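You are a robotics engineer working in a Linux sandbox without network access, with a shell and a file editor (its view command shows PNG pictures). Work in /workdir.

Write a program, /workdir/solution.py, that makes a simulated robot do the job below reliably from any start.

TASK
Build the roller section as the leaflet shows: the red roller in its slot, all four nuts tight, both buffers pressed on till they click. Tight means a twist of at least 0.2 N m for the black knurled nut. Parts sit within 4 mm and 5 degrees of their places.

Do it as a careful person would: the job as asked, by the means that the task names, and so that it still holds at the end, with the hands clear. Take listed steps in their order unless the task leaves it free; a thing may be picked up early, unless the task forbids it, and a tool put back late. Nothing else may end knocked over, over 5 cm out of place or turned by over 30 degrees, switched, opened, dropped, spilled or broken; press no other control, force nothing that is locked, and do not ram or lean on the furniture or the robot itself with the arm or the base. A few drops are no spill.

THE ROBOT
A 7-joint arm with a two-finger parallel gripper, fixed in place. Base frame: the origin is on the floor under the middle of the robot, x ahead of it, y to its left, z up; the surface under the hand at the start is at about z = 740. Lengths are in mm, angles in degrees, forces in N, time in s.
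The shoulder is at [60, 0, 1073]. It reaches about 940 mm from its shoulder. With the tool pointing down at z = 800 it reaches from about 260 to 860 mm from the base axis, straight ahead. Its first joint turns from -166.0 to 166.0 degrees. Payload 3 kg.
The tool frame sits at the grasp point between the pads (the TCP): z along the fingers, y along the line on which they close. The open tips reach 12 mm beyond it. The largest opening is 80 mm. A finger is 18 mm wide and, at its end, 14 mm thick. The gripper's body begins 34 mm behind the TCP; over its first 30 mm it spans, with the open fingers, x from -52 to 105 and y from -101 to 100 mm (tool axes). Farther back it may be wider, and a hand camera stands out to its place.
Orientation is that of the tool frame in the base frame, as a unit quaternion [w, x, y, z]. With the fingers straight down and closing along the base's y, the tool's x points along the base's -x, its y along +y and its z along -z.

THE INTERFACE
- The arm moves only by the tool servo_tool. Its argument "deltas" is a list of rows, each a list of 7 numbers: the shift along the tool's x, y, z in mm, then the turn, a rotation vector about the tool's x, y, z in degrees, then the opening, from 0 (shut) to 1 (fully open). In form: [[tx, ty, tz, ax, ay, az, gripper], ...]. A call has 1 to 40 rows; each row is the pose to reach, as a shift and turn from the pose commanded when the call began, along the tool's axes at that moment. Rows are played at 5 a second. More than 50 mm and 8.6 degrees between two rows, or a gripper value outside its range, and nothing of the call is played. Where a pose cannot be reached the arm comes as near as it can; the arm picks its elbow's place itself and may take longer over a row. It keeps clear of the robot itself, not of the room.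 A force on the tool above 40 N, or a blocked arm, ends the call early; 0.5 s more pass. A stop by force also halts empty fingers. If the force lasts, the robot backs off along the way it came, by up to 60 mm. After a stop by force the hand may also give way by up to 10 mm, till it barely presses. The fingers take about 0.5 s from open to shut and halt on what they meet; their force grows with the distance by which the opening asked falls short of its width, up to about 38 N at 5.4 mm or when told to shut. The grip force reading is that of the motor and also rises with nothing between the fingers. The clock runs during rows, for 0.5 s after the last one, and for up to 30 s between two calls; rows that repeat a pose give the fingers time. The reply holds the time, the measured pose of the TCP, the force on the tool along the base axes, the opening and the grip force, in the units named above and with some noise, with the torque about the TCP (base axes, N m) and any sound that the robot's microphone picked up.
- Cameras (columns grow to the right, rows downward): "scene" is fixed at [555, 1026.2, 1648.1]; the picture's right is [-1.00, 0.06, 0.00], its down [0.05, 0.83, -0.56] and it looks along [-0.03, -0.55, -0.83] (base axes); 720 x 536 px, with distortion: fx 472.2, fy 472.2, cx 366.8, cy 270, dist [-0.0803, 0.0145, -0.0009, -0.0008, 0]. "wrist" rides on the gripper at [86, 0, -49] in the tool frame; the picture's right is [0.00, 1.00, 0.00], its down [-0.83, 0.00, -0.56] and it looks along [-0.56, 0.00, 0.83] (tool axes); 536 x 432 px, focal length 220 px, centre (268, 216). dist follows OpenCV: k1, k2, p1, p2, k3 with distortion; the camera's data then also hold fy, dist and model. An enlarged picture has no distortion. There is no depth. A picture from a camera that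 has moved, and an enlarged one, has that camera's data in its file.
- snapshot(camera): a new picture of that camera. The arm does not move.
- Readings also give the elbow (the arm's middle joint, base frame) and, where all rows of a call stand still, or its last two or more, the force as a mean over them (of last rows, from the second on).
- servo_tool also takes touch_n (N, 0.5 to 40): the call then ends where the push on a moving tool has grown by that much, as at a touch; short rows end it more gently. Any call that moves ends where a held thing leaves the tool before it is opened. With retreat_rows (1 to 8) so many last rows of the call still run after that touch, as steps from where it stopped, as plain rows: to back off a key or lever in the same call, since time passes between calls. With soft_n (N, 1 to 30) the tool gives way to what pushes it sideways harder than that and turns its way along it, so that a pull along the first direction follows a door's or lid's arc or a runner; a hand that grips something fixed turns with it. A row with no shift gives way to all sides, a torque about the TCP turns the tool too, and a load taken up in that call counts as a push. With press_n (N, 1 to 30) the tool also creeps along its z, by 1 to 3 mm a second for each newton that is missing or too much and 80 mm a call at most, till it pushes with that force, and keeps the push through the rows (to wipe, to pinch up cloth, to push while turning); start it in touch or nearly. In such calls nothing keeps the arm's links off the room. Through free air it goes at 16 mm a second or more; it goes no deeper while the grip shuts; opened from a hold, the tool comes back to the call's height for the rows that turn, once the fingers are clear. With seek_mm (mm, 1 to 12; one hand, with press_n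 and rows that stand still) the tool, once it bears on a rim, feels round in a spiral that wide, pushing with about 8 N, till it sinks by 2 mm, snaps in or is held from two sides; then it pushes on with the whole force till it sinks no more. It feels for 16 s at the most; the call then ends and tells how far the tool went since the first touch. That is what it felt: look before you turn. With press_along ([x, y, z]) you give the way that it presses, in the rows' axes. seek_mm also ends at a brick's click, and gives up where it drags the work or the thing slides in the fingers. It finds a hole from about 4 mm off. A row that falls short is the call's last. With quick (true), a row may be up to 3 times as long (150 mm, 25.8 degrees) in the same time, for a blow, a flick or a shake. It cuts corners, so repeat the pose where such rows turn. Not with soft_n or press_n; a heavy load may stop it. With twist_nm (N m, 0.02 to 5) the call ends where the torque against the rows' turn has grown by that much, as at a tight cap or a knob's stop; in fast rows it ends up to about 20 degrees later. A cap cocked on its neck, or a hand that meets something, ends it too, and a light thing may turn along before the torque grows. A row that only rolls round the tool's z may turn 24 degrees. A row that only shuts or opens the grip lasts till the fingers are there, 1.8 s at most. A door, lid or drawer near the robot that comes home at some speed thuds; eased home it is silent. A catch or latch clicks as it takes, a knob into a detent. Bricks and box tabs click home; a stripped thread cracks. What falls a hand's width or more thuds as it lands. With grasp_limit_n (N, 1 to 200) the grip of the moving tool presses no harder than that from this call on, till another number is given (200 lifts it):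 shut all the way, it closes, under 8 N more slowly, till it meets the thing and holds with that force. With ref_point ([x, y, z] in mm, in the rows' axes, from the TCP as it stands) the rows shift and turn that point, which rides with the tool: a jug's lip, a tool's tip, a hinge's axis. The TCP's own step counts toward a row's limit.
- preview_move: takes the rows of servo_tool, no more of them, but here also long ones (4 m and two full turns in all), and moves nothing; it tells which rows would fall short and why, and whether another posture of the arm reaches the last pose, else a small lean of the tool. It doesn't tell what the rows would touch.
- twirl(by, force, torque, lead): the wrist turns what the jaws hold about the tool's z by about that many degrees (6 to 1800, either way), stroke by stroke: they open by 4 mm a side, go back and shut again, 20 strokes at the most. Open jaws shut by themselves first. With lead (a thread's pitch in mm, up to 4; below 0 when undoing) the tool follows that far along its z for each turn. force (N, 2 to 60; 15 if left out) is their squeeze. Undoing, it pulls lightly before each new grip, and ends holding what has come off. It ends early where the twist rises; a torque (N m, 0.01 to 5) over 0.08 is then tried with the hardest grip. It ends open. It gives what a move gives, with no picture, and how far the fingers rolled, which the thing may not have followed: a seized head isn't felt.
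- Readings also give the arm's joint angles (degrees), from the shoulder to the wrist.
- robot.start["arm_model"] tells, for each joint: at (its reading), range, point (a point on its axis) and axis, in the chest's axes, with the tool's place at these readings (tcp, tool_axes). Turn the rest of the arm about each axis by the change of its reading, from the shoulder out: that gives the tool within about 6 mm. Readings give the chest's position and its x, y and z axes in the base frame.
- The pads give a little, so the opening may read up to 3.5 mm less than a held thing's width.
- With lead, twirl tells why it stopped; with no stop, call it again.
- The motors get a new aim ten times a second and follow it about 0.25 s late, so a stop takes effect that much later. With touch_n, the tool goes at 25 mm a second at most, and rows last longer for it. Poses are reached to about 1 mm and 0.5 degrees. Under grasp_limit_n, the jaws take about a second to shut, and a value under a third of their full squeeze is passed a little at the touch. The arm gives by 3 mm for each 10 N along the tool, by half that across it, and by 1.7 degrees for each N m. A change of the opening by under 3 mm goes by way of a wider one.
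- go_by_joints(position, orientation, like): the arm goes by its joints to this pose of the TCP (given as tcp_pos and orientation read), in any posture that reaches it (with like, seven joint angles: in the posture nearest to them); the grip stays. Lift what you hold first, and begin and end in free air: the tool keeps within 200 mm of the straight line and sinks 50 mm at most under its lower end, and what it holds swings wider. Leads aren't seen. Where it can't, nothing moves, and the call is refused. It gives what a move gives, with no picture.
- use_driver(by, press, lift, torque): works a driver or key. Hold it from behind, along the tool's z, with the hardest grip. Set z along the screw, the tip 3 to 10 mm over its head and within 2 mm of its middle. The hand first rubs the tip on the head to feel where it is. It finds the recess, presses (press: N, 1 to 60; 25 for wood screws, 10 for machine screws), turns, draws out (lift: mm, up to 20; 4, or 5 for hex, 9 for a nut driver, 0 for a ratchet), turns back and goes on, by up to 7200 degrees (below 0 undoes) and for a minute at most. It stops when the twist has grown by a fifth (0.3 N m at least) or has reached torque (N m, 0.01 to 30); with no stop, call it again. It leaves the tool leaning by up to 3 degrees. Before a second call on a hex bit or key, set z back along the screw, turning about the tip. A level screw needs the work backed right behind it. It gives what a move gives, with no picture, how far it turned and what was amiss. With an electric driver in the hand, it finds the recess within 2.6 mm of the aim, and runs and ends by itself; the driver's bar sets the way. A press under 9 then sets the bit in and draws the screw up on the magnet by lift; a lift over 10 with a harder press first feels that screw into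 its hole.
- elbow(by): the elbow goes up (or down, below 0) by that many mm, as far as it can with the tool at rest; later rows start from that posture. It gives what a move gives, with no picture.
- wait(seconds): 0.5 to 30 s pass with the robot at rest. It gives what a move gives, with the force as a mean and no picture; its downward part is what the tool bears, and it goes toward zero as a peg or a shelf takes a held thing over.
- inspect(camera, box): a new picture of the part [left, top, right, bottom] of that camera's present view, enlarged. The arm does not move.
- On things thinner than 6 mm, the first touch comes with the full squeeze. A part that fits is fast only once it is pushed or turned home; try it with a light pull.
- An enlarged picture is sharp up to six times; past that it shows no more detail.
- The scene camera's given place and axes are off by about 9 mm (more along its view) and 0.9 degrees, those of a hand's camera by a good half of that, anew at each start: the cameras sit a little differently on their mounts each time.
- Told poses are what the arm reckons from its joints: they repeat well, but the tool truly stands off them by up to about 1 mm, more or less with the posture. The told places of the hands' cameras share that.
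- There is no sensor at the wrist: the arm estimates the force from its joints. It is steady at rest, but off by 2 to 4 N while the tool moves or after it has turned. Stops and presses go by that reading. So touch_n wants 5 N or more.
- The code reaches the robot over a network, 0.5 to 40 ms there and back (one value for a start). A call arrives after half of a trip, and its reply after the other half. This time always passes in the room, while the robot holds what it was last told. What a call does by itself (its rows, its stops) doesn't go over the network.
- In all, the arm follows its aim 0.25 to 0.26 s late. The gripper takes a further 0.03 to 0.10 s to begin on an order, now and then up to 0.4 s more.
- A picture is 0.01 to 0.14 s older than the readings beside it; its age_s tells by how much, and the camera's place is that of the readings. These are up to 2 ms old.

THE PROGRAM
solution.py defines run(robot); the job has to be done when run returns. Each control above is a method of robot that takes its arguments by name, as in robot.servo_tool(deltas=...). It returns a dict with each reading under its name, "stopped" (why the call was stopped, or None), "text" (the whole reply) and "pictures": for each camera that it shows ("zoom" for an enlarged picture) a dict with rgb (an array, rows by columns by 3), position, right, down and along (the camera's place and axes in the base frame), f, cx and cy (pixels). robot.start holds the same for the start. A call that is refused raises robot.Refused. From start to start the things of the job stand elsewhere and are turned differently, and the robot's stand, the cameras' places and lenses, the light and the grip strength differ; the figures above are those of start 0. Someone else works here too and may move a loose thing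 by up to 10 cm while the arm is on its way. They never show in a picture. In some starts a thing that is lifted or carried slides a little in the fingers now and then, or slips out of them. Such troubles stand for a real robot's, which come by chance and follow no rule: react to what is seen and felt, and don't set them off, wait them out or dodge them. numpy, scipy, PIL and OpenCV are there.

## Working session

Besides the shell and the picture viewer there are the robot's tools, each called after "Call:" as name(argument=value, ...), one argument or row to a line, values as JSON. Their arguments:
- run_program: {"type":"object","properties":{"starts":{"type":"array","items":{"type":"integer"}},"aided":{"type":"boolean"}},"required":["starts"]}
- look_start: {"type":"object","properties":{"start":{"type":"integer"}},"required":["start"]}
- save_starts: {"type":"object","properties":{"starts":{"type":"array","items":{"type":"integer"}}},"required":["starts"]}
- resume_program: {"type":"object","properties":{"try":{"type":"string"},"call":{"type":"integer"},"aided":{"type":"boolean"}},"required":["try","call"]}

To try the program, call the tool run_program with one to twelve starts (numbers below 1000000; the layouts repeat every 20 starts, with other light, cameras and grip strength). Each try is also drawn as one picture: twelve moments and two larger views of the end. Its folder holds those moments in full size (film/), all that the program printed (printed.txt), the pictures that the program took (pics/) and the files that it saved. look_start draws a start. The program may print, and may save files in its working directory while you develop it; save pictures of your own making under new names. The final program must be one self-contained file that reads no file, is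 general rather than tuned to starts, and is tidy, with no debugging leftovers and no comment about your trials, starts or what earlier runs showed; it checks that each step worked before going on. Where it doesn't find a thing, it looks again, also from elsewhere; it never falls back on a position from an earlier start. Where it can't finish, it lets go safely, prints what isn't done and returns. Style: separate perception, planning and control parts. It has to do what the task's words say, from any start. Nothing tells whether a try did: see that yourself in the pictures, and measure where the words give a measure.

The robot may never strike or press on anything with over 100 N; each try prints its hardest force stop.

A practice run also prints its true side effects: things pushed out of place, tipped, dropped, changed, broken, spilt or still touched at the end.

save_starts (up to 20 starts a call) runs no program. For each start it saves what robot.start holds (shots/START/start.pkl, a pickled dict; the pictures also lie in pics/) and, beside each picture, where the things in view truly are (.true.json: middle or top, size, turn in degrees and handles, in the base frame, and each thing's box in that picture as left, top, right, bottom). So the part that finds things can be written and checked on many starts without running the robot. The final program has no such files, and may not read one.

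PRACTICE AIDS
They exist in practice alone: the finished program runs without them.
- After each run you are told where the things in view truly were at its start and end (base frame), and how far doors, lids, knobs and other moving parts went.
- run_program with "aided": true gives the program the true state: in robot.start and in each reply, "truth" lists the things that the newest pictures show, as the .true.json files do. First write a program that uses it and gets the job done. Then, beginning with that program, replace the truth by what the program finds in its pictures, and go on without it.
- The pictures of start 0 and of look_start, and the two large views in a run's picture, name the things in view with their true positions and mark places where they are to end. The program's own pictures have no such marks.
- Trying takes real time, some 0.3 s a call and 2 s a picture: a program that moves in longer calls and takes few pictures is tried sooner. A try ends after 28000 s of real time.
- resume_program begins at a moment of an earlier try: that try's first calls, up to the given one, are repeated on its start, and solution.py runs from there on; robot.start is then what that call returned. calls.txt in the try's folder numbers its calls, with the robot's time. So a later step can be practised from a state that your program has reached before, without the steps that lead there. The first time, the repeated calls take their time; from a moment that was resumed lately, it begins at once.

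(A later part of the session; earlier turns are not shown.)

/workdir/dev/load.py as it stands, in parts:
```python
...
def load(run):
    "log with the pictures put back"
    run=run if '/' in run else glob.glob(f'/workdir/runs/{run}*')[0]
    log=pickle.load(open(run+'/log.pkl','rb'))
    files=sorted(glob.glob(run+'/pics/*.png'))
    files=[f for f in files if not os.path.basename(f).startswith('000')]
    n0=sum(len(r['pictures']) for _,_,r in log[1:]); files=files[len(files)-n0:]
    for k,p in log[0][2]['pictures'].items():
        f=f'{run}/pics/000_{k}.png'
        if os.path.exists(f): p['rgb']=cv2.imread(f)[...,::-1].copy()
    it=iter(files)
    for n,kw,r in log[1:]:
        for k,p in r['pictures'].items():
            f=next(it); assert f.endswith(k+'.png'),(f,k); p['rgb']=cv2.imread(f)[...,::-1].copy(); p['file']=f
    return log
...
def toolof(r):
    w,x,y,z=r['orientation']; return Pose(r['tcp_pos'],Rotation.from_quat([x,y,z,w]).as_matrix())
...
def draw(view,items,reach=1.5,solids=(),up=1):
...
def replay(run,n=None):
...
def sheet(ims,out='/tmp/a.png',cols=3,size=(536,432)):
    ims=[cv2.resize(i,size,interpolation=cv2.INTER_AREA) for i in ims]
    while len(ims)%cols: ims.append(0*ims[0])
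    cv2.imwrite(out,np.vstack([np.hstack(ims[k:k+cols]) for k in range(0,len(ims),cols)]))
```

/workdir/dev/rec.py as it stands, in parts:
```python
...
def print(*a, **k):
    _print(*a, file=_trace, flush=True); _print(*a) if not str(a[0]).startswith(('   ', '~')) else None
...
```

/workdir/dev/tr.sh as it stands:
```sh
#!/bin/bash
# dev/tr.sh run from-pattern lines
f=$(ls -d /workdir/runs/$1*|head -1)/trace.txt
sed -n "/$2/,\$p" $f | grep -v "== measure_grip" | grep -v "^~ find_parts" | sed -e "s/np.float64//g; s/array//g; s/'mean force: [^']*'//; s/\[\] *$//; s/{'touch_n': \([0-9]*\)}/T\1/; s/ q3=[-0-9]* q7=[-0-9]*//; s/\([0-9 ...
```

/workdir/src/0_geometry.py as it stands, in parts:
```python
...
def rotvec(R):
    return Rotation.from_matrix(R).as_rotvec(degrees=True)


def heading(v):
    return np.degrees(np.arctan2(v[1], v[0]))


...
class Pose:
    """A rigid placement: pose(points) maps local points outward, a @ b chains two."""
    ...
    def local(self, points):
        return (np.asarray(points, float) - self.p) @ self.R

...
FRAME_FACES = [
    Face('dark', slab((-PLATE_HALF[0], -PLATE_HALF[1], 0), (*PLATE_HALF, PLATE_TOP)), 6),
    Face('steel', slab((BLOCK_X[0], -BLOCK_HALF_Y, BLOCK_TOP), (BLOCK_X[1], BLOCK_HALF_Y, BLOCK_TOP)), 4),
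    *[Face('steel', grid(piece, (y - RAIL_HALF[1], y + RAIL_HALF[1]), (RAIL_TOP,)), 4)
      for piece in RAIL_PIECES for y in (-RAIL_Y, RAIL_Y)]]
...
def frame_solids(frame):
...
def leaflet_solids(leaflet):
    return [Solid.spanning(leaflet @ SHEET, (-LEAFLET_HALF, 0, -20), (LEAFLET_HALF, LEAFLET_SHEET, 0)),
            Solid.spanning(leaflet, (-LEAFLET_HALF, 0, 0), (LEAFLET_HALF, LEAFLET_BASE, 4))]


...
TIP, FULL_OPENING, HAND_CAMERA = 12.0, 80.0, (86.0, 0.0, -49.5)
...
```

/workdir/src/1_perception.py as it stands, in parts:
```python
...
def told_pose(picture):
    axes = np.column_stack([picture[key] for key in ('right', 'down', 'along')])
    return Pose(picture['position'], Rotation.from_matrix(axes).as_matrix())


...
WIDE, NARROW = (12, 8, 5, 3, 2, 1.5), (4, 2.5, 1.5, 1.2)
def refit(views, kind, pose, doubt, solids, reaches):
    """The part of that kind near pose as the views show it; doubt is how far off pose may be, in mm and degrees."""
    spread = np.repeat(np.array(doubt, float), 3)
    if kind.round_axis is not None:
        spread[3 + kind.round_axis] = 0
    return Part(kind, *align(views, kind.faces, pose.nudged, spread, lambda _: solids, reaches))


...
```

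Call:
run_program(
  starts=[22,23,25,27,36,38],
)

```text
start 22: the program ran to its end; ended at 267 s after 161 calls; force stops 0; side effects: none; picture: runs/019_start22/film.png
truly, at the start (base frame, mm): grey drum roller middle [695.0, 90.0, 770.0], turned 135.0 degrees; grey drum roller middle [599.0, 186.0, 770.0], turned 135.0 degrees; grey drum roller middle [827.0, 170.0, 770.0], turned 135.0 degrees; red brake roller middle [647.0, 138.0, 770.0], turned 135.0 degrees; grey drum roller middle [779.0, 218.0, 770.0], turned 135.0 degrees; blue keeper bar middle [427.0, 415.0, 758.0], turned 130.0 degrees; blue keeper bar middle [393.0, 379.0, 758.0], turned 135.0 degrees; black knurled nut middle [381.0, 650.0, 753.0], turned 132.0 degrees; black knurled nut middle [354.0, 690.0, 753.0], turned 141.0 degrees; yellow end buffer middle [303.0, 749.0, 768.0], turned 134.0 degrees; black knurled nut middle [340.0, 629.0, 753.0], turned 135.0 degrees; black knurled nut middle [301.0, 668.0, 753.0], turned 135.0 degrees; yellow end buffer middle [253.0, 695.0, 768.0], turned 133.0 degrees; leaflet middle [333.0, 219.0, 873.0], turned 134.0 degrees
truly, at the end (base frame, mm): grey drum roller middle [695.0, 90.0, 770.0], turned 135.0 degrees; grey drum roller middle [599.0, 186.0, 770.0], turned 135.0 degrees; grey drum roller middle [649.0, 348.0, 782.0], turned 135.0 degrees; red brake roller middle [647.0, 138.0, 770.0], turned 135.0 degrees; grey drum roller middle [779.0, 219.0, 770.0], turned 135.0 degrees; blue keeper bar middle [427.0, 415.0, 758.0], turned 130.0 degrees; blue keeper bar middle [393.0, 379.0, 758.0], turned 135.0 degrees; black knurled nut middle [381.0, 650.0, 753.0], turned 132.0 degrees; black knurled nut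 middle [354.0, 690.0, 753.0], turned 141.0 degrees; yellow end buffer middle [303.0, 749.0, 768.0], turned 134.0 degrees; black knurled nut middle [340.0, 629.0, 753.0], turned 135.0 degrees; black knurled nut middle [301.0, 668.0, 753.0], turned 135.0 degrees; yellow end buffer middle [253.0, 695.0, 768.0], turned 133.0 degrees; leaflet middle [333.0, 219.0, 873.0], turned 134.0 degrees
roller 1: roller 1 is not in its place
roller 1: roller 1 is not in its place
roller 1: roller 1 is not in its place
roller 1: a move fell short
roller 1: a move fell short
roller 1: a move fell short
roller 1: a move fell short
roller 1: a move fell short
Stopped: roller 1 could not be fitted. Not done: roller 1, roller 2, roller 3, roller 4, roller 5, bar 1, bar 2, nut 1, nut 2, nut 3, nut 4, buffer 1, buffer 2.
real time 272.19907879829407

start 23: the program ran to its end; ended at 1016 s after 630 calls; force stops 0; side effects: none; picture: runs/019_start23/film.png
truly, at the start (base frame, mm): grey drum roller middle [695.0, 90.0, 770.0], turned 135.0 degrees; grey drum roller middle [599.0, 186.0, 770.0], turned 135.0 degrees; grey drum roller middle [827.0, 170.0, 770.0], turned 135.0 degrees; red brake roller middle [647.0, 138.0, 770.0], turned 135.0 degrees; grey drum roller middle [779.0, 218.0, 770.0], turned 135.0 degrees; blue keeper bar middle [436.0, 429.0, 758.0], turned 135.0 degrees; blue keeper bar middle [387.0, 369.0, 758.0], turned 135.0 degrees; black knurled nut middle [383.0, 671.0, 753.0], turned 135.0 degrees; black knurled nut middle [359.0, 709.0, 753.0], turned 135.0 degrees; yellow end buffer middle [320.0, 747.0, 768.0], turned 132.0 degrees; black knurled nut middle [337.0, 612.0, 753.0], turned 137.0 degrees; black knurled nut middle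 [294.0, 684.0, 753.0], turned 136.0 degrees; yellow end buffer middle [273.0, 730.0, 768.0], turned 131.0 degrees; leaflet middle [297.0, 271.0, 873.0], turned 134.0 degrees
truly, at the end (base frame, mm): grey drum roller middle [559.0, 439.0, 782.0], turned 135.0 degrees; grey drum roller middle [469.0, 529.0, 782.0], turned 135.0 degrees; grey drum roller middle [650.0, 348.0, 782.0], turned 135.0 degrees; red brake roller middle [514.0, 485.0, 782.0], turned 135.0 degrees; grey drum roller middle [605.0, 394.0, 782.0], turned 135.0 degrees; blue keeper bar middle [592.0, 470.0, 790.0], turned 135.0 degrees; blue keeper bar middle [526.0, 407.0, 790.0], turned 135.0 degrees; black knurled nut middle [459.0, 602.0, 800.0], turned 118.0 degrees; black knurled nut middle [722.0, 339.0, 800.0], turned 117.0 degrees; yellow end buffer middle [422.0, 602.0, 810.0], turned 132.0 degrees; black knurled nut middle [395.0, 538.0, 800.0], turned 134.0 degrees; black knurled nut middle [658.0, 275.0, 800.0], turned 118.0 degrees; yellow end buffer middle [395.0, 576.0, 810.0], turned 86.0 degrees; leaflet middle [297.0, 271.0, 873.0], turned 134.0 degrees
The roller section is built.
real time 882.2152900695801

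start 25: the program ran to its end; ended at 1024 s after 638 calls; force stops 0; side effects: none; picture: runs/019_start25/film.png
truly, at the start (base frame, mm): grey drum roller middle [695.0, 90.0, 770.0], turned 135.0 degrees; grey drum roller middle [599.0, 186.0, 770.0], turned 135.0 degrees; grey drum roller middle [827.0, 170.0, 770.0], turned 135.0 degrees; red brake roller middle [647.0, 138.0, 770.0], turned 135.0 degrees; grey drum roller middle [779.0, 218.0, 770.0], turned 135.0 degrees; blue keeper bar middle [436.0, 417.0, 758.0], turned 138.0 degrees; blue keeper bar middle [393.0, 373.0, 758.0], turned 135.0 degrees; black knurled nut middle [383.0, 671.0, 753.0], turned 135.0 degrees; black knurled nut middle [337.0, 727.0, 753.0], turned 131.0 degrees; yellow end buffer middle [289.0, 743.0, 768.0], turned 131.0 degrees; black knurled nut middle [340.0, 629.0, 753.0], turned 135.0 degrees; black knurled nut middle [301.0, 668.0, 753.0], turned 135.0 degrees; yellow end buffer middle [274.0, 700.0, 768.0], turned 139.0 degrees; leaflet middle [340.0, 220.0, 873.0], turned 135.0 degrees
truly, at the end (base frame, mm): grey drum roller middle [469.0, 529.0, 782.0], turned 135.0 degrees; grey drum roller middle [559.0, 439.0, 782.0], turned 135.0 degrees; grey drum roller middle [604.0, 394.0, 782.0], turned 135.0 degrees; red brake roller middle [514.0, 484.0, 782.0], turned 135.0 degrees; grey drum roller middle [650.0, 349.0, 782.0], turned 135.0 degrees; blue keeper bar middle [591.0, 471.0, 790.0], turned 135.0 degrees; blue keeper bar middle [527.0, 406.0, 790.0], turned 135.0 degrees; black knurled nut middle [459.0, 602.0, 800.0], turned 96.0 degrees; black knurled nut middle [722.0, 339.0, 800.0], turned 108.0 degrees; yellow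 end buffer middle [422.0, 602.0, 810.0], turned 131.0 degrees; black knurled nut middle [658.0, 275.0, 800.0], turned 123.0 degrees; black knurled nut middle [395.0, 538.0, 800.0], turned 112.0 degrees; yellow end buffer middle [395.0, 576.0, 810.0], turned 94.0 degrees; leaflet middle [340.0, 220.0, 873.0], turned 135.0 degrees
The roller section is built.
real time 872.6530005931854

start 27: the program ran to its end; ended at 161 s after 113 calls; force stops 0; side effects: none; picture: runs/019_start27/film.png
truly, at the start (base frame, mm): grey drum roller middle [555.0, -428.0, 770.0], turned 90.0 degrees; grey drum roller middle [555.0, -292.0, 770.0], turned 90.0 degrees; grey drum roller middle [705.0, -464.0, 770.0], turned 90.0 degrees; red brake roller middle [555.0, -360.0, 770.0], turned 90.0 degrees; grey drum roller middle [705.0, -396.0, 770.0], turned 90.0 degrees; blue keeper bar middle [589.0, -9.0, 758.0], turned 90.0 degrees; blue keeper bar middle [513.0, 21.0, 744.0], turned 91.0 degrees; black knurled nut middle [728.0, 214.0, 753.0], turned 95.0 degrees; black knurled nut middle [745.0, 260.0, 753.0], turned 90.0 degrees; yellow end buffer middle [759.0, 325.0, 768.0], turned 90.0 degrees; black knurled nut middle [685.0, 204.0, 753.0], turned 90.0 degrees; black knurled nut middle [685.0, 260.0, 753.0], turned 90.0 degrees; yellow end buffer middle [698.0, 306.0, 768.0], turned 112.0 degrees; leaflet middle [388.0, -67.0, 873.0], turned 90.0 degrees
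truly, at the end (base frame, mm): grey drum roller middle [555.0, -428.0, 770.0], turned 90.0 degrees; grey drum roller middle [555.0, -292.0, 770.0], turned 90.0 degrees; grey drum roller middle [705.0, -464.0, 770.0], turned 90.0 degrees; red brake roller middle [555.0, -360.0, 770.0], turned 90.0 degrees; grey drum roller middle [708.0, -396.0, 770.0], turned 90.0 degrees; blue keeper bar middle [589.0, -9.0, 758.0], turned 90.0 degrees; blue keeper bar middle [513.0, 21.0, 744.0], turned 91.0 degrees; black knurled nut middle [728.0, 214.0, 753.0], turned 95.0 degrees; black knurled nut middle [745.0, 260.0, 753.0], turned 90.0 degrees; yellow end buffer middle [759.0, 325.0, 768.0], turned 90.0 degrees; black knurled nut middle [685.0, 204.0, 753.0], turned 90.0 degrees; black knurled nut middle [685.0, 260.0, 753.0], turned 90.0 degrees; yellow end buffer middle [698.0, 306.0, 768.0], turned 112.0 degrees; leaflet middle [388.0, -67.0, 873.0], turned 90.0 degrees
roller 1: roller 1 did not go down into its place
roller 1: roller 1 did not go down into its place
roller 1: roller 1 did not go down into its place
roller 1: roller 1 did not go down into its place
roller 1: roller 1 did not go down into its place
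roller 1: roller 1 did not go down into its place
roller 1: roller 1 did not go down into its place
roller 1: roller 1 did not go down into its place
Stopped: roller 1 could not be fitted. Not done: roller 1, roller 2, roller 3, roller 4, roller 5, bar 1, bar 2, nut 1, nut 2, nut 3, nut 4, buffer 1, buffer 2.
real time 166.27478861808777

start 36: the program ran to its end; ended at 996 s after 636 calls; force stops 0; side effects: none; picture: runs/019_start36/film.png
truly, at the start (base frame, mm): grey drum roller middle [695.0, 90.0, 770.0], turned 135.0 degrees; grey drum roller middle [599.0, 186.0, 770.0], turned 135.0 degrees; grey drum roller middle [827.0, 170.0, 770.0], turned 135.0 degrees; red brake roller middle [647.0, 138.0, 770.0], turned 135.0 degrees; grey drum roller middle [779.0, 218.0, 770.0], turned 135.0 degrees; blue keeper bar middle [420.0, 415.0, 758.0], turned 132.0 degrees; blue keeper bar middle [376.0, 354.0, 748.0], turned 136.0 degrees; black knurled nut middle [381.0, 670.0, 753.0], turned 141.0 degrees; black knurled nut middle [333.0, 724.0, 753.0], turned 118.0 degrees; yellow end buffer middle [283.0, 750.0, 768.0], turned 137.0 degrees; black knurled nut middle [340.0, 629.0, 753.0], turned 135.0 degrees; black knurled nut middle [315.0, 674.0, 753.0], turned 139.0 degrees; yellow end buffer middle [261.0, 690.0, 768.0], turned 135.0 degrees; leaflet middle [340.0, 220.0, 873.0], turned 135.0 degrees
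truly, at the end (base frame, mm): grey drum roller middle [469.0, 529.0, 782.0], turned 135.0 degrees; grey drum roller middle [560.0, 439.0, 782.0], turned 135.0 degrees; grey drum roller middle [605.0, 394.0, 782.0], turned 135.0 degrees; red brake roller middle [514.0, 484.0, 782.0], turned 135.0 degrees; grey drum roller middle [650.0, 348.0, 782.0], turned 135.0 degrees; blue keeper bar middle [591.0, 471.0, 790.0], turned 135.0 degrees; blue keeper bar middle [527.0, 406.0, 790.0], turned 135.0 degrees; black knurled nut middle [459.0, 602.0, 800.0], turned 122.0 degrees; black knurled nut middle [722.0, 339.0, 800.0], turned 103.0 degrees; yellow end buffer middle [422.0, 602.0, 810.0], turned 137.0 degrees; black knurled nut middle [395.0, 538.0, 800.0], turned 120.0 degrees; black knurled nut middle [658.0, 275.0, 800.0], turned 123.0 degrees; yellow end buffer middle [395.0, 576.0, 810.0], turned 90.0 degrees; leaflet middle [340.0, 220.0, 873.0], turned 135.0 degrees
The roller section is built.
real time 853.3170630931854

start 38: the program ran to its end; ended at 1046 s after 655 calls; force stops 0; side effects: none; picture: runs/019_start38/film.png
truly, at the start (base frame, mm): grey drum roller middle [695.0, 90.0, 770.0], turned 135.0 degrees; grey drum roller middle [599.0, 186.0, 770.0], turned 135.0 degrees; grey drum roller middle [827.0, 170.0, 770.0], turned 135.0 degrees; red brake roller middle [647.0, 138.0, 770.0], turned 135.0 degrees; grey drum roller middle [779.0, 218.0, 770.0], turned 135.0 degrees; blue keeper bar middle [400.0, 431.0, 758.0], turned 134.0 degrees; blue keeper bar middle [357.0, 383.0, 752.0], turned 138.0 degrees; black knurled nut middle [377.0, 653.0, 753.0], turned 132.0 degrees; black knurled nut middle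 [345.0, 685.0, 753.0], turned 129.0 degrees; yellow end buffer middle [289.0, 745.0, 768.0], turned 134.0 degrees; black knurled nut middle [340.0, 629.0, 753.0], turned 135.0 degrees; black knurled nut middle [301.0, 668.0, 753.0], turned 135.0 degrees; yellow end buffer middle [260.0, 692.0, 768.0], turned 142.0 degrees; leaflet middle [351.0, 201.0, 873.0], turned 135.0 degrees
truly, at the end (base frame, mm): grey drum roller middle [469.0, 530.0, 782.0], turned 135.0 degrees; grey drum roller middle [559.0, 439.0, 782.0], turned 135.0 degrees; grey drum roller middle [605.0, 394.0, 782.0], turned 135.0 degrees; red brake roller middle [515.0, 484.0, 782.0], turned 135.0 degrees; grey drum roller middle [650.0, 349.0, 782.0], turned 135.0 degrees; blue keeper bar middle [591.0, 471.0, 790.0], turned 135.0 degrees; blue keeper bar middle [527.0, 407.0, 790.0], turned 135.0 degrees; black knurled nut middle [459.0, 602.0, 800.0], turned 115.0 degrees; black knurled nut middle [722.0, 339.0, 800.0], turned 116.0 degrees; yellow end buffer middle [422.0, 602.0, 810.0], turned 133.0 degrees; black knurled nut middle [395.0, 538.0, 800.0], turned 117.0 degrees; black knurled nut middle [658.0, 275.0, 800.0], turned 121.0 degrees; yellow end buffer middle [395.0, 576.0, 810.0], turned 99.0 degrees; leaflet middle [351.0, 201.0, 873.0], turned 135.0 degrees
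buffer 2: the hand has no room to take the buffer
The roller section is built.
real time 908.0587410926819
```

```bash
cd /workdir; dev/tr.sh 019_start22 "" 5 200 ; grep "fit_frame" runs/019_start22/trace.txt | sed "s/np.float64//g; s/array//g"| cut -c1-200; dev/tr.sh 019_start22 "== fetch" 70 200 | grep -v "^~ nut\|^~ buffer\|^~ keeper"
```

```text
~ fit_frame (([559.09, 440.1 , 740.  ]), (135.0151741275176), (0.966715976331361), [([ 85.53,  -0.94, -47.35])]) (0.1s)
~ fit_frame (([558.45, 439.08, 739.99]), (134.96429697863152), (0.9221724524076148), [([ 84.53,  -0.81, -46.24])]) (0.4s)
~ fit_frame (([561.89, 428.41, 739.98]), (135.1011006424967), (0.8444846292947559), []) (0.0s)
~ fit_frame (([558.45, 439.08, 739.99]), (134.96429697863152), (0.9135906040268457), [([ 578.91, 1189.64, 1473.63])]) (0.1s)
~ == fetch roller 1 real 57
~ plan_pick tool [826.64 172.17 792.2 ] yaw/lean ((314.68), ([-0., -0., 0.])) open 80.0 w 74 (0.1s)
 #31 servo n=19 p=[788.6, 200.1, 889.0] F=[4.3, -1.8, 2.7] M=0.31 w=80.0 t=51.2 
 #33 servo n=6 p=[819.5, 165.2, 888.4] F=[3.6, -1.4, 1.6] M=0.13 w=80.0 t=52.9 
~ measure grey roller [826.68 170.96 771.01] x[-0.71 0.71 -0. ] z[-0. -0. 1.] seen 0.88 (0.0s)
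~ plan_pick tool [826.68 170.96 789.51] yaw/lean ((314.88), ([ 0., -0., 0.])) open 80.0 w 74 (0.0s)
 #35 servo n=3 p=[826.7, 171.3, 859.6] F=[3.4, -3.3, 0.4] M=0.07 w=80.0 t=54.2 
 #36 servo n=6 T10 p=[826.4, 171.5, 813.2] F=[-0.2, -1.4, 1.9] M=0.21 w=80.0 t=56.8 
~ last look [ 0.07 -0.07 0.42]
 #38 servo n=9 T7 p=[826.9, 171.0, 790.4] F=[0.1, 2.3, 0.2] M=0.15 w=80.0 t=59.2 
 #39 servo n=3 p=[826.8, 171.0, 790.5] F=[0.0, 2.1, 0.0] M=0.16 w=72.8 t=60.5 
 #40 servo n=6 p=[826.7, 170.9, 815.2] F=[0.0, 2.5, -3.9] M=-0.08 w=72.8 t=62.2 
 #41 servo n=6 p=[826.6, 170.9, 874.5] F=[-0.3, 0.9, -5.1] M=-0.07 w=72.8 t=63.9 
~ == place roller 1 real 74
 #42 servo n=13 p=[649.3, 348.5, 871.4] F=[-0.2, 1.8, -2.4] M=0.11 w=72.8 t=67.2 
 #43 servo n=7 p=[649.8, 348.4, 835.9] F=[0.8, 2.1, -0.3] M=0.0 w=72.8 t=69.0 
~ measure_grip (([ 1.63, -0.37, 18. ]), ([ 0.28, 0. , -0.18]), 'part', ([650.89, 347.94, 818.13]))
 #46 servo n=3 p=[647.3, 349.3, 835.3] F=[-1.9, 2.3, -1.6] M=-0.04 w=72.8 t=70.3 
 #47 servo n=8 T7 p=[648.0, 349.6, 812.2] F=[0.9, -0.8, 0.2] M=0.05 w=72.8 t=72.4 
 #48 servo n=10 T7 p=[649.1, 348.8, 802.2] F=[1.1, -1.3, 3.0] M=0.0 w=72.8 t=74.9 
 #49 servo n=3 p=[649.1, 348.8, 802.2] F=[-0.7, 1.8, -1.2] M=0.08 w=80.0 t=76.6 
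 #50 servo n=10 p=[648.2, 349.2, 859.8] F=[0.8, 0.5, -2.4] M=-0.01 w=80.0 t=79.1 
~ locate grey roller (([-2.24, -0.91, 3.69]), ([-0.63, -0. , -0.44]), (0.82))
roller 1: roller 1 is not in its place
~ == recover real 93
 #53 servo n=3 p=[648.2, 349.2, 859.7] F=[1.2, -0.2, -2.2] M=0.03 w=80.0 t=80.3 
 #54 servo n=5 T25 p=[648.2, 349.2, 869.9] F=[-1.0, 0.7, -2.3] M=-0.14 w=80.0 t=81.8 
~ state 54
~ == fetch roller 1 real 95
~ == survey real 95
 #55 servo n=19 p=[566.8, 447.1, 1080.4] F=[1.4, 0.5, -0.3] M=-0.03 w=80.0 t=86.2 
 #57 servo n=10 p=[764.9, 274.1, 1079.1] F=[-1.0, 0.8, 0.5] M=-0.1 w=80.0 t=88.7 
 #59 servo n=17 p=[316.0, 610.6, 1079.5] F=[-1.3, 1.5, 0.6] M=-0.09 w=80.0 t=92.7 
~ find_leaflet (([402.3 , 285.55, 741.2 ]), (133.47)) (1.6s)
~ grey roller [649.56 348.78 782.81] x[-0.71 0.71 0. ] z[ 0. -0. 1.] seen 0.81
~ grey roller [598.92 186.47 771.28] x[-0.7 0.71 0. ] z[-0.02 -0.02 1. ] seen 0.75
~ grey roller [695.56 91.05 772.68] x[-0.71 0.7 0. ] z[-0.06 -0.06 1. ] seen 0.70
~ grey roller [778.57 219.36 770.74] x[-0.71 0.71 0. ] z[-0. -0. 1.] seen 0.67 (0.9s)
~ red roller [647.32 138.84 771.17] x[-0.71 0.71 0. ] z[-0.03 -0.03 1. ] seen 0.80 (0.5s)
~ plan_pick tool [649.56 348.78 801.31] yaw/lean ((314.85), ([ 0., 0., -0.])) open 80.0 w 74 (0.1s)
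 #62 servo n=24 p=[707.2, 403.2, 898.0] F=[0.1, 1.9, -0.1] M=0.04 w=80.0 t=104.8 
 #64 servo n=6 p=[642.1, 341.9, 898.1] F=[0.4, 0.2, -0.6] M=-0.23 w=80.0 t=106.6 
~ measure grey roller [649.41 348.75 782.98] x[-0.71 0.71 -0. ] z[-0. -0. 1.] seen 0.97 (0.0s)
~ plan_pick tool [649.41 348.75 801.48] yaw/lean ((314.94), ([ 0., -0., 0.])) open 80.0 w 74 (0.0s)
 #66 servo n=3 p=[649.8, 348.1, 870.9] F=[1.5, 1.3, 1.6] M=-0.07 w=80.0 t=107.8 
 #67 servo n=6 T10 p=[649.8, 348.4, 825.7] F=[-1.9, -1.1, -1.8] M=0.11 w=80.0 t=110.5 
~ last look [-0.1 0.02 -0.18]
 #69 servo n=10 T7 p=[649.3, 349.2, 801.2] F=[0.5, 0.3, 0.0] M=0.15 w=80.0 t=113.0 
 #70 servo n=3 p=[649.2, 349.1, 801.1] F=[0.8, 1.6, 0.1] M=0.11 w=72.8 t=114.3 
 #71 servo n=6 p=[649.4, 349.0, 826.5] F=[-0.5, 0.0, -3.0] M=-0.2 w=72.8 t=116.1 
 #72 servo n=7 p=[649.9, 348.6, 886.1] F=[-1.1, -0.8, -1.1] M=-0.14 w=72.8 t=118.0 
~ == place roller 1 real 131
 #73 servo n=3 p=[648.8, 348.3, 871.3] F=[1.0, 0.5, -1.8] M=-0.1 w=72.8 t=119.1 
 #74 servo n=7 p=[649.0, 349.0, 836.3] F=[-0.7, 2.4, 0.4] M=0.08 w=72.8 t=121.0 
~ measure_grip (([ 2.36, -0.31, 17.1 ]), ([-0.02, 0. , -0.41]), 'part', ([650.65, 347.74, 819.39]))
 #77 servo n=3 p=[647.1, 350.1, 835.2] F=[0.0, 0.8, 0.2] M=-0.01 w=72.8 t=122.2 
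~ measure_grip (([ 2.37, -0.33, 17.09]), ([ 0.05, -0. , -0.41]), 'part', ([648.65, 348.88, 817.99]))
 #80 servo n=3 p=[647.1, 350.1, 835.3] F=[-0.4, 0.3, -0.4] M=-0.03 w=72.8 t=123.5 
 #81 servo n=8 T7 p=[646.5, 349.6, 811.1] F=[-0.7, -0.7, -0.1] M=0.01 w=72.8 t=125.6 
 #82 servo n=10 T7 p=[647.4, 348.3, 802.5] F=[2.4, -0.6, -2.4] M=0.05 w=72.8 t=127.7 ["stopped in row 8: the force on the tool changed by as much as was asked; the commanded pose now lies on the row's
 #83 servo n=3 p=[646.5, 349.4, 802.5] F=[0.9, 1.5, -1.2] M=-0.03 w=80.0 t=128.8 
 #84 servo n=10 p=[646.1, 351.2, 862.2] F=[-1.0, -1.4, -2.4] M=-0.2 w=80.0 t=131.3 sed: -e expression #1, char 0: no previous regular expression
```

```bash
cd /workdir; grep "fit_frame" runs/019_start27/trace.txt | sed "s/np.float64//g; s/array//g"| cut -c1-200; dev/tr.sh 019_start27 "== fetch" 40 200 | grep -v "^~ nut\|^~ buffer\|^~ keeper"
```

```text
~ fit_frame (([708.47, -85.01, 739.99]), (90.01558155748204), (0.9660347551342812), [([ 80.19,   2.88, -53.63])]) (0.2s)
~ fit_frame (([707.06, -85.5 , 740.  ]), (89.97120611241286), (0.9442706852431049), [([ 78.78,   4.68, -53.29])]) (0.4s)
~ fit_frame (([688.63, -64.82, 739.98]), (90.0150947559865), (0.9212880143112702), []) (0.1s)
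~ fit_frame (([707.06, -85.5 , 740.  ]), (89.97120611241286), (0.9798061389337641), [([1224.44,  625.05, 1903.75])]) (0.1s)
~ == fetch roller 1 real 52
~ plan_pick tool [ 706.93 -396.44 789.23] yaw/lean ((270.28), ([-0., 0., 0.])) open 80.0 w 74 (0.1s)
 #28 servo n=21 p=[743.1, -372.2, 885.9] F=[0.9, -3.3, -1.6] M=-0.03 w=80.0 t=49.3 
 #30 servo n=6 p=[697.1, -396.3, 885.2] F=[0.8, -1.0, -1.6] M=-0.01 w=80.0 t=51.0 
~ measure grey roller [ 706.88 -396.5 770.91] x[-0. 1. -0.] z[0. 0. 1.] seen 0.91 (0.0s)
~ plan_pick tool [ 706.88 -396.5 789.41] yaw/lean ((270.12), ([-0., 0., 0.])) open 80.0 w 74 (0.1s)
 #32 servo n=3 p=[706.6, -396.0, 859.7] F=[-1.0, -2.9, -2.2] M=0.02 w=80.0 t=52.3 
 #33 servo n=6 T10 p=[706.9, -396.2, 813.6] F=[2.0, 1.2, 0.0] M=-0.04 w=80.0 t=55.0 
~ last look [-0.03 0.09 -0.28]
 #35 servo n=10 T7 p=[706.9, -396.3, 788.8] F=[-0.8, -1.9, 1.6] M=0.09 w=80.0 t=57.6 
 #36 servo n=3 p=[707.0, -396.3, 788.8] F=[-0.8, -1.8, 1.6] M=0.09 w=73.0 t=58.9 
 #37 servo n=6 p=[706.7, -395.9, 813.4] F=[-1.4, -1.1, -1.4] M=-0.15 w=73.0 t=60.6 
 #38 servo n=6 p=[707.0, -396.2, 873.3] F=[-0.5, -0.4, -1.3] M=-0.15 w=73.0 t=62.3 
~ == place roller 1 real 70
 #39 servo n=11 p=[706.9, -213.1, 872.5] F=[-1.3, -1.1, -0.7] M=-0.04 w=67.2 t=65.1 
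 #40 servo n=7 p=[707.0, -213.2, 836.2] F=[-1.6, -1.5, 0.3] M=0.11 w=67.2 t=67.0 
~ measure_grip (([-2.08, 0.28, 31.46]), ([-0.32, -0. , 0.06]), 'part', ([ 709.02, -213.76, 804.39]))
 #43 servo n=3 p=[707.5, -215.0, 849.6] F=[-0.8, -0.6, -1.6] M=-0.14 w=67.2 t=68.2 
~ measure_grip (([-2.06, 0.24, 31.48]), ([-0.28, 0. , 0.2 ]), 'part', ([ 709.26, -215.45, 818. ]))
 #46 servo n=3 p=[707.5, -215.1, 849.6] F=[-0.9, -0.7, -1.4] M=-0.11 w=67.2 t=69.5 
 #47 servo n=8 T7 p=[707.7, -215.2, 828.7] F=[0.1, 1.1, 1.7] M=0.15 w=67.2 t=71.6 ["stopped in row 8: the force on the tool changed by as much as was asked; the commanded pose now lies on the row's li
 #48 servo n=6 p=[706.8, -215.9, 852.3] F=[0.6, 0.2, -0.7] M=-0.01 w=67.2 t=73.3 
roller 1: roller 1 did not go down into its place
~ == recover real 85
 #49 servo n=3 p=[706.8, -215.8, 852.2] F=[0.4, 0.0, -0.6] M=0.0 w=67.2 t=74.4 
 #50 servo n=5 T25 p=[706.9, -215.7, 870.1] F=[0.2, 0.4, -1.7] M=-0.06 w=67.2 t=76.0 
~ == place roller 1 real 87
 #51 servo n=6 p=[707.1, -215.7, 849.8] F=[-0.8, 0.2, 0.2] M=0.12 w=67.2 t=77.8 
~ measure_grip (([-2.13, 0.16, 31.56]), ([-0.32, 0. , 0.16]), 'part', ([ 708.89, -215.93, 818.18]))
 #54 servo n=3 p=[707.1, -215.7, 849.8] F=[-0.6, 0.5, 0.1] M=0.13 w=67.2 t=79.0 
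 #55 servo n=8 T7 p=[707.3, -215.4, 828.8] F=[0.3, -1.0, 0.3] M=-0.14 w=67.2 t=80.9 ["stopped in row 7: the force on the tool changed by as much as was asked; the commanded pose now lies on the row's 
 #56 servo n=6 p=[707.1, -215.8, 853.0] F=[-0.9, -1.1, -2.8] M=-0.19 w=67.2 t=82.7 
roller 1: roller 1 did not go down into its place
~ == recover real 94
 #57 servo n=3 p=[707.1, -215.8, 852.8] F=[-0.7, -1.0, -2.5] M=-0.18 w=67.2 t=83.8 
 #58 servo n=5 T25 p=[706.9, -215.6, 870.2] F=[1.1, -0.4, -2.0] M=0.02 w=67.2 t=85.4 
~ == place roller 1 real 97
 #59 servo n=6 p=[707.0, -215.4, 849.4] F=[1.0, 0.3, 0.2] M=0.12 w=67.2 t=87.1 
~ measure_grip (([-2.15, 0.2 , 31.48]), ([-0.2 , 0. , 0.22]), 'part', ([ 709.03, -215.93, 817.73]))
 #62 servo n=3 p=[707.0, -215.4, 849.1] F=[0.9, 0.6, 0.1] M=0.15 w=67.2 t=88.3 
```

```bash
cd /workdir/dev; cat > d3.py <<'E'
from load import *
import sys
for run in sys.argv[1:]:
    st,D,log=replay(run,40)
    cam=st.eyes.wrist
    print(run,'offset',cam.offset,'mount',cam.mount.p,rotvec(cam.told_mount.R.T@cam.mount.R), 'told',rotvec(cam.told_mount.R))
    last=None
    for i,(n,kw,r) in enumerate(log[:60]):
        if 'tcp_pos' in r: last=r
        if i in D and D[i].camera.on_hand:
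            t=toolof(last); c=D[i].carrier
            p=list(r['pictures'].values())[0]
            print(i,n[:4],t.p,round(heading(t.x)),c.p-t.p,rotvec(c.R@t.R.T),p.get('age_s'),round(p['f'],1),p.get('dist'))
E
python3 d3.py 019_start27 | cut -c1-170
```

```text
019_start27 offset [-2.6 -1.2 -1.5] mount [ 78.78   4.68 -53.29] [-0.12 -0.71 -0.16] told [-26.77 -26.85  87.19]
4 snap [ 700.4  -65.6 1079.5] -26 [ 3.92 -1.11 -0.17] [ 0.01 -0.01  0.08] 0.022 219.9 None
6 snap [ 729.  -327.4 1079.5] -46 [ 3.72 -1.77 -0.45] [-0.12  0.08  0.04] 0.021 219.9 None
8 snap [ 630.3  230.8 1079.1] 2 [ 4.61 -0.35 -0.13] [-0.1  -0.06  0.09] 0.02 219.9 None
10 insp [ 684.8   62.2 1002.1] -9 [ 4.15 -0.36 -0.26] [-0.03  0.    0.04] 0.037 1079.3 None
12 snap [ 708.2 -210.1  924.9] -90 [ 1.89 -2.33 -0.23] [-0.07 -0.08  0.1 ] 0.027 219.9 None
13 insp [ 708.2 -210.1  924.9] -90 [ 1.89 -2.33 -0.23] [-0.07 -0.08  0.1 ] 0.037 575.6 None
15 snap [ 733.5 -235.5  925.4] 180 [-0.09 -0.02  0.08] [ 0.01 -0.02  0.09] 0.02 219.9 None
16 insp [ 733.5 -235.5  925.4] 180 [-0.09 -0.02  0.08] [ 0.01 -0.02  0.09] 0.03 583.4 None
18 snap [733.4  65.1 925.1] 180 [-0.01  0.18 -0.36] [-0.01  0.    0.05] 0.045 219.9 None
19 insp [733.4  65.1 925.1] 180 [-0.01  0.18 -0.36] [-0.01  0.    0.05] 0.022 579.1 None
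21 snap [708.6  89.5 925. ] -90 [ 1.93 -2.28 -0.27] [-0.06  0.02  0.09] 0.048 219.9 None
22 insp [708.6  89.5 925. ] -90 [ 1.93 -2.28 -0.27] [-0.06  0.03  0.08] 0.035 658.3 None
29 insp [ 743.1 -372.2  885.9] -90 [ 2.16 -2.5  -0.11] [-0.    0.06  0.07] 0.046 818.4 None
31 insp [ 697.1 -396.3  885.2] -90 [ 2.17 -2.59  0.02] [0.01 0.06 0.07] 0.037 896.0 None
34 snap [ 706.9 -396.2  813.6] -90 [ 2.05 -2.67 -0.25] [-0.05 -0.    0.07] 0.027 219.9 None
41 insp [ 707.  -213.2  836.2] -90 [ 2.25 -2.58 -0.35] [-0.1   0.07  0.03] 0.039 456.6 None
44 insp [ 707.5 -215.   849.6] -90 [ 1.94 -2.47 -0.12] [-0.08  0.06  0.04] 0.05 521.9 None
52 insp [ 707.1 -215.7  849.8] -90 [ 1.75 -2.38 -0.06] [-0.06 -0.1   0.1 ] 0.043 521.4 None
```

```bash
cd /workdir/dev; cat > d4.py <<'E'
from load import *
import sys,pickle
for run in sys.argv[1:]:
    log=pickle.load(open(run+'/log.pkl','rb'))
    A=[];b=[];Rs=[];keys=None
    for i,(n,kw,r) in enumerate(log):
        if 'tcp_pos' in r: last=r
        for k,p in r['pictures'].items():
            if k=='wrist' or kw.get('camera')=='wrist':
                t=toolof(last); A.append(np.hstack([t.R,np.eye(3)])); b.append(np.array(p['position'])-t(HAND_CAMERA)); Rs.append(rotvec(t.R.T@told_pose(p).R))
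                if i: keys=list(r.keys())
    A=np.vstack(A);b=np.concatenate(b)
    x=np.linalg.solve(A.T@A+0.01*np.diag([1,1,1,.3,.3,.3]),A.T@b)
    print(run[-8:],x,'rms',(A@x-b).reshape(-1,3).std(axis=0),'R',np.mean(Rs,axis=0),np.std(Rs,axis=0),Rs[0]-np.mean(Rs,axis=0))
print(keys)
E
python3 d4.py ../runs/019* ../runs/017*
```

```text
_start22 [-0.01  0.02  0.15 -1.56  1.2   0.27] rms [0.14 0.16 0.15] R [-26.82 -26.82  87.08] [0.06 0.06 0.05] [ 0.07  0.06 -0.04]
_start23 [ 0.01  0.02  0.97 -1.59 -1.24  1.11] rms [0.19 0.18 0.17] R [-26.78 -26.76  87.09] [0.05 0.06 0.05] [-0.02 -0.07  0.01]
_start25 [ 0.02 -0.01 -0.77 -1.43  0.33 -0.82] rms [0.16 0.16 0.16] R [-26.84 -26.86  87.15] [0.06 0.06 0.05] [0.09 0.11 0.02]
_start27 [ 2.26  0.02  0.68 -0.43 -1.31 -0.96] rms [0.15 0.15 0.13] R [-26.76 -26.8   87.14] [0.05 0.05 0.04] [-0.01 -0.05  0.05]
_start36 [-0.03 -0.01  1.72 -1.05  1.12  1.64] rms [0.16 0.17 0.15] R [-26.79 -26.86  87.08] [0.06 0.05 0.03] [-0.03  0.07  0.03]
_start38 [-0.01 -0.02 -0.09  1.47  0.15 -0.12] rms [0.15 0.18 0.19] R [-26.77 -26.8   87.06] [0.05 0.06 0.05] [-0.09  0.02  0.09]
7_start0 [ 0.   -0.03  0.94 -1.5  -1.06  1.01] rms [0.14 0.19 0.16] R [-26.76 -26.73  87.13] [0.07 0.07 0.05] [-0.   -0.19 -0.03]
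_start13 [-0.02 -0.02  0.79 -1.71  0.87  0.92] rms [0.16 0.17 0.16] R [-26.82 -26.8   87.13] [0.06 0.06 0.05] [0.07 0.03 0.04]
_start15 [ 0.01 -0.03  0.48  0.93 -1.79  0.65] rms [0.17 0.2  0.16] R [-26.82 -26.88  87.  ] [0.06 0.07 0.05] [-0.04  0.18  0.09]
_start19 [-0.06  0.03  0.37 -0.29  1.91  0.47] rms [0.16 0.16 0.17] R [-26.81 -26.87  87.09] [0.05 0.04 0.05] [-0.06  0.1   0.11]
['stopped', 'text', '5.10 times; it has an f, cx and cy of its own', 'pictures']
```

```bash
cd /workdir/dev; cat > d5.py <<'E'
from load import *
st,D,log=replay('019_start22',54)
w=st.world; seat=st.seats[0]
ims=[]
V=[D[k] for k in (51,52)]
sol=frame_solids(w.frame)+leaflet_solids(w.leaflet)
for vs in (V,V[:1],V[1:]):
    f=refit(vs,seat.kind,seat.pose,(2,3),sol,WIDE); print(seat.pose.local(f.pose.p),f.seen)
f=refit(V,seat.kind,seat.pose,(2,3),sol,WIDE)
ims+=[draw(v,[(f.pose,seat.kind.faces)],solids=sol) for v in V]
V=[D[k] for k in (75,76)]
tool=V[0].tool
for vs in (V,V[:1],V[1:]):
    f=refit(vs,seat.kind,tool@Pose((0,0,18.5)),(2,1.5),sol,WIDE); print(tool.local(f.pose.p),f.seen)
f=refit(V,seat.kind,tool@Pose((0,0,18.5)),(2,1.5),sol,WIDE)
ims+=[draw(v,[(f.pose,seat.kind.faces)],solids=sol) for v in V]
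sheet(ims,cols=2,size=(720,560))
E
python3 d5.py; grep -n "fell short" -B6 ../runs/019_start22/trace.txt | head -24 | cut -c1-330
```

```text
[-2.24 -0.91  3.69] 0.825
[-0.36 -0.41  0.9 ] 0.9465648854961832
[-2.87 -1.39  2.18] 0.9719626168224299
[ 2.36 -0.31 17.1 ] 0.8928571428571429
[ 0.77 -0.24 18.25] 0.890625
[ 2.57 -1.45 16.18] 0.9705882352941176
209-   #138 servo n=3  p=[779.2, 218.6, 790.1] F=[-0.4, -2.0, 0.0] M=0.11 w=72.8 q3=-8 q7=-122 t=219.6 ['mean force: [-0.51, -2.25, -0.18]']
210-   #139 servo n=6  p=[778.7, 219.0, 815.7] F=[0.5, -1.8, -3.7] M=-0.11 w=72.8 q3=-8 q7=-122 t=221.3 
211-   #140 servo n=7  p=[778.7, 219.1, 875.5] F=[-1.3, 1.8, -2.0] M=-0.18 w=72.8 q3=-10 q7=-122 t=223.2 
212-~ == place roller 1 real 233
213-   #141 servo n=11  p=[648.9, 348.4, 871.4] F=[-2.4, -1.0, 0.2] M=-0.1 w=72.8 q3=-9 q7=-109 t=226.0 
214-   #142 servo n=7  p=[651.1, 348.7, 849.0] F=[-4.5, -5.8, 20.2] M=0.11 w=72.8 q3=-8 q7=-109 t=227.9 ['mean force: [-5.08, -6.34, 19.9]']
215:roller 1: a move fell short
216-~ == recover  real 238
217-   #143 servo n=3  p=[651.5, 348.9, 848.9] F=[-3.3, -4.9, 19.4] M=0.19 w=72.8 q3=-8 q7=-109 t=229.1 ['mean force: [-3.78, -5.32, 19.75]']
218-   #144 servo n=6 {'touch_n': 25} p=[648.9, 348.8, 856.8] F=[-0.6, 1.9, -1.9] M=-0.35 w=72.8 q3=-8 q7=-108 t=230.9 
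219-~ == place roller 1 real 241
220-   #145 servo n=6  p=[651.8, 348.8, 848.9] F=[-2.3, -1.5, 21.9] M=-0.2 w=72.8 q3=-8 q7=-108 t=232.6 ['mean force: [-2.59, -1.92, 21.78]']
221:roller 1: a move fell short
222-~ == recover  real 242
223-   #146 servo n=3  p=[652.1, 349.1, 848.9] F=[-0.8, -1.4, 22.1] M=-0.1 w=72.8 q3=-8 q7=-108 t=233.7 ['mean force: [-1.21, -1.39, 21.74]']
224-   #147 servo n=6 {'touch_n': 25} p=[650.0, 348.5, 858.2] F=[0.3, 1.9, -3.9] M=-0.12 w=72.8 q3=-8 q7=-108 t=235.5 
225-~ == place roller 1 real 246
226-   #148 servo n=6  p=[651.0, 348.8, 849.1] F=[-3.6, -3.9, 20.2] M=0.01 w=72.8 q3=-7 q7=-108 t=237.3 ['mean force: [-3.77, -4.4, 20.3]']
227:roller 1: a move fell short
228-~ == recover  real 247
229-   #149 servo n=3  p=[651.3, 349.0, 849.1] F=[-2.2, -3.0, 20.0] M=0.01 w=72.8 q3=-7 q7=-108 t=238.4 ['mean force: [-2.84, -3.5, 19.87]']
230-   #150 servo n=6 {'touch_n': 25} p=[649.0, 348.8, 857.1] F=[0.5, 1.4, -3.7] M=-0.07 w=72.8 q3=-7 q7=-108 t=240.2 
231-~ == place roller 1 real 250
232-   #151 servo n=6  p=[650.9, 349.6, 848.7] F=[0.0, 0.8, 18.1] M=-0.06 w=72.8 q3=-8 q7=-109 t=241.9 ['mean force: [-0.59, 0.38, 18.25]']
```

View /tmp/a.png

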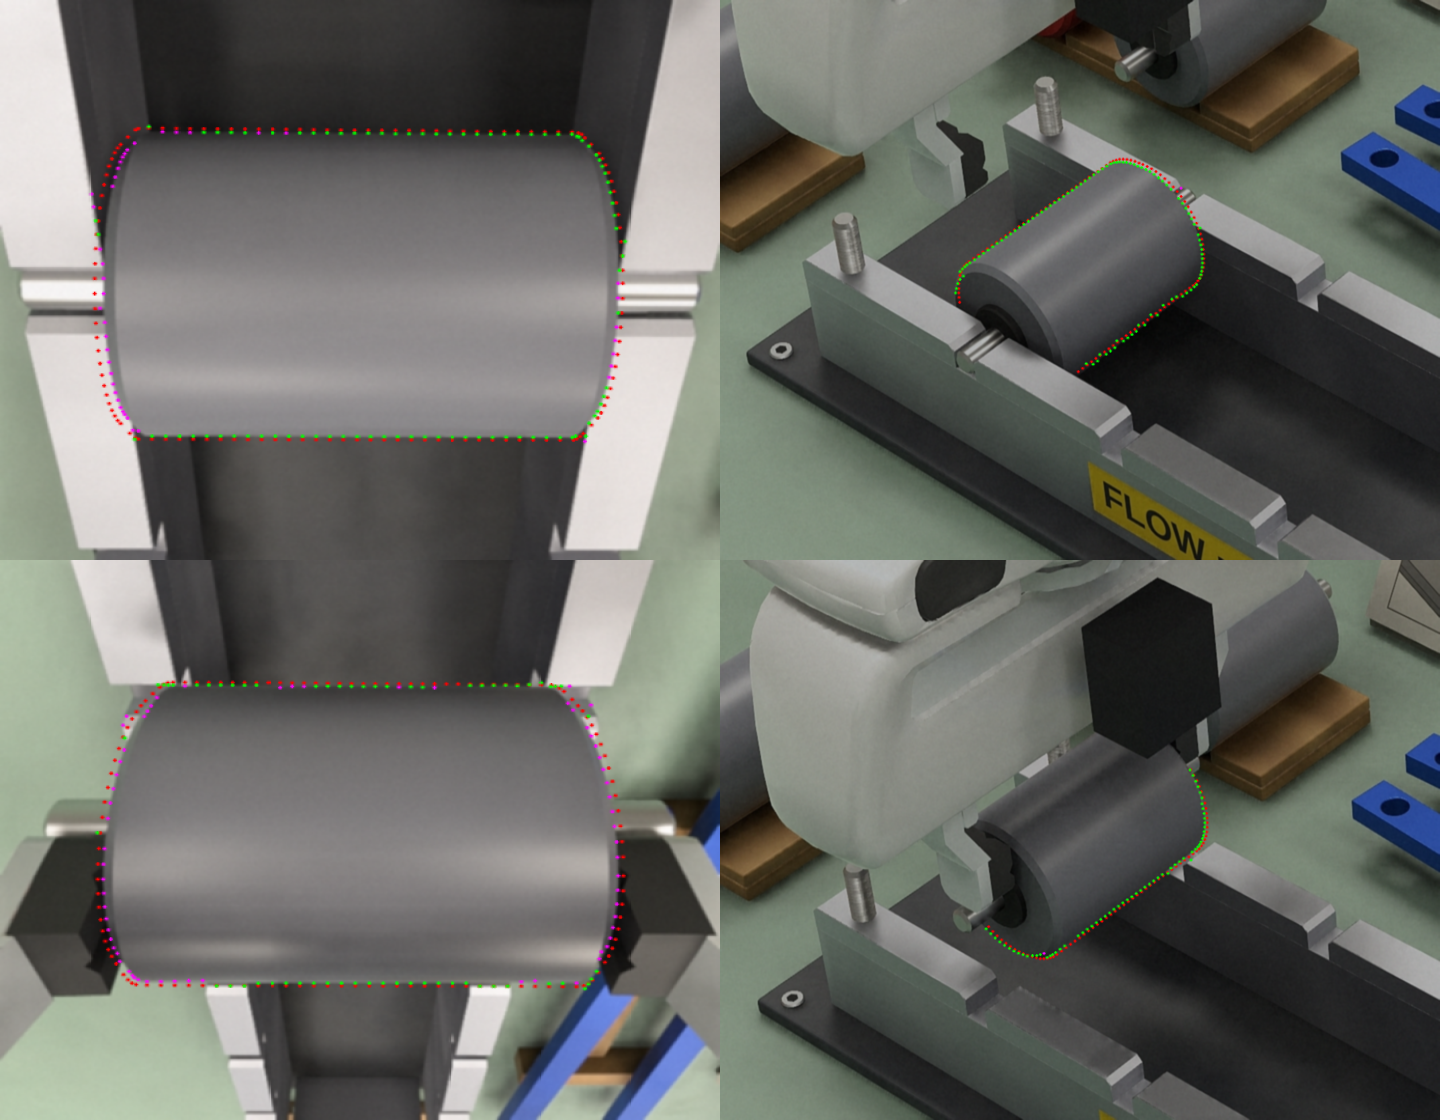

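```bash
cd /workdir/dev; cat > d6.py <<'E'
from load import *
st,D,log=replay('019_start22',54)
w=st.world
V=[v for k,v in D.items() if k<31 and not v.camera.on_hand]
print([v.i for v in V])
sol=frame_solids(w.frame)
sheet([draw(v,[(w.frame,FRAME_FACES)],solids=sol) for v in V[1:3]]+[draw(D[52],[(w.frame,FRAME_FACES)],solids=sol),draw(V[0],[(w.frame,FRAME_FACES)],solids=sol)],cols=2,size=(900,670))
E
python3 d6.py
```

```text
[2, 27, 28, 29, 30]
```

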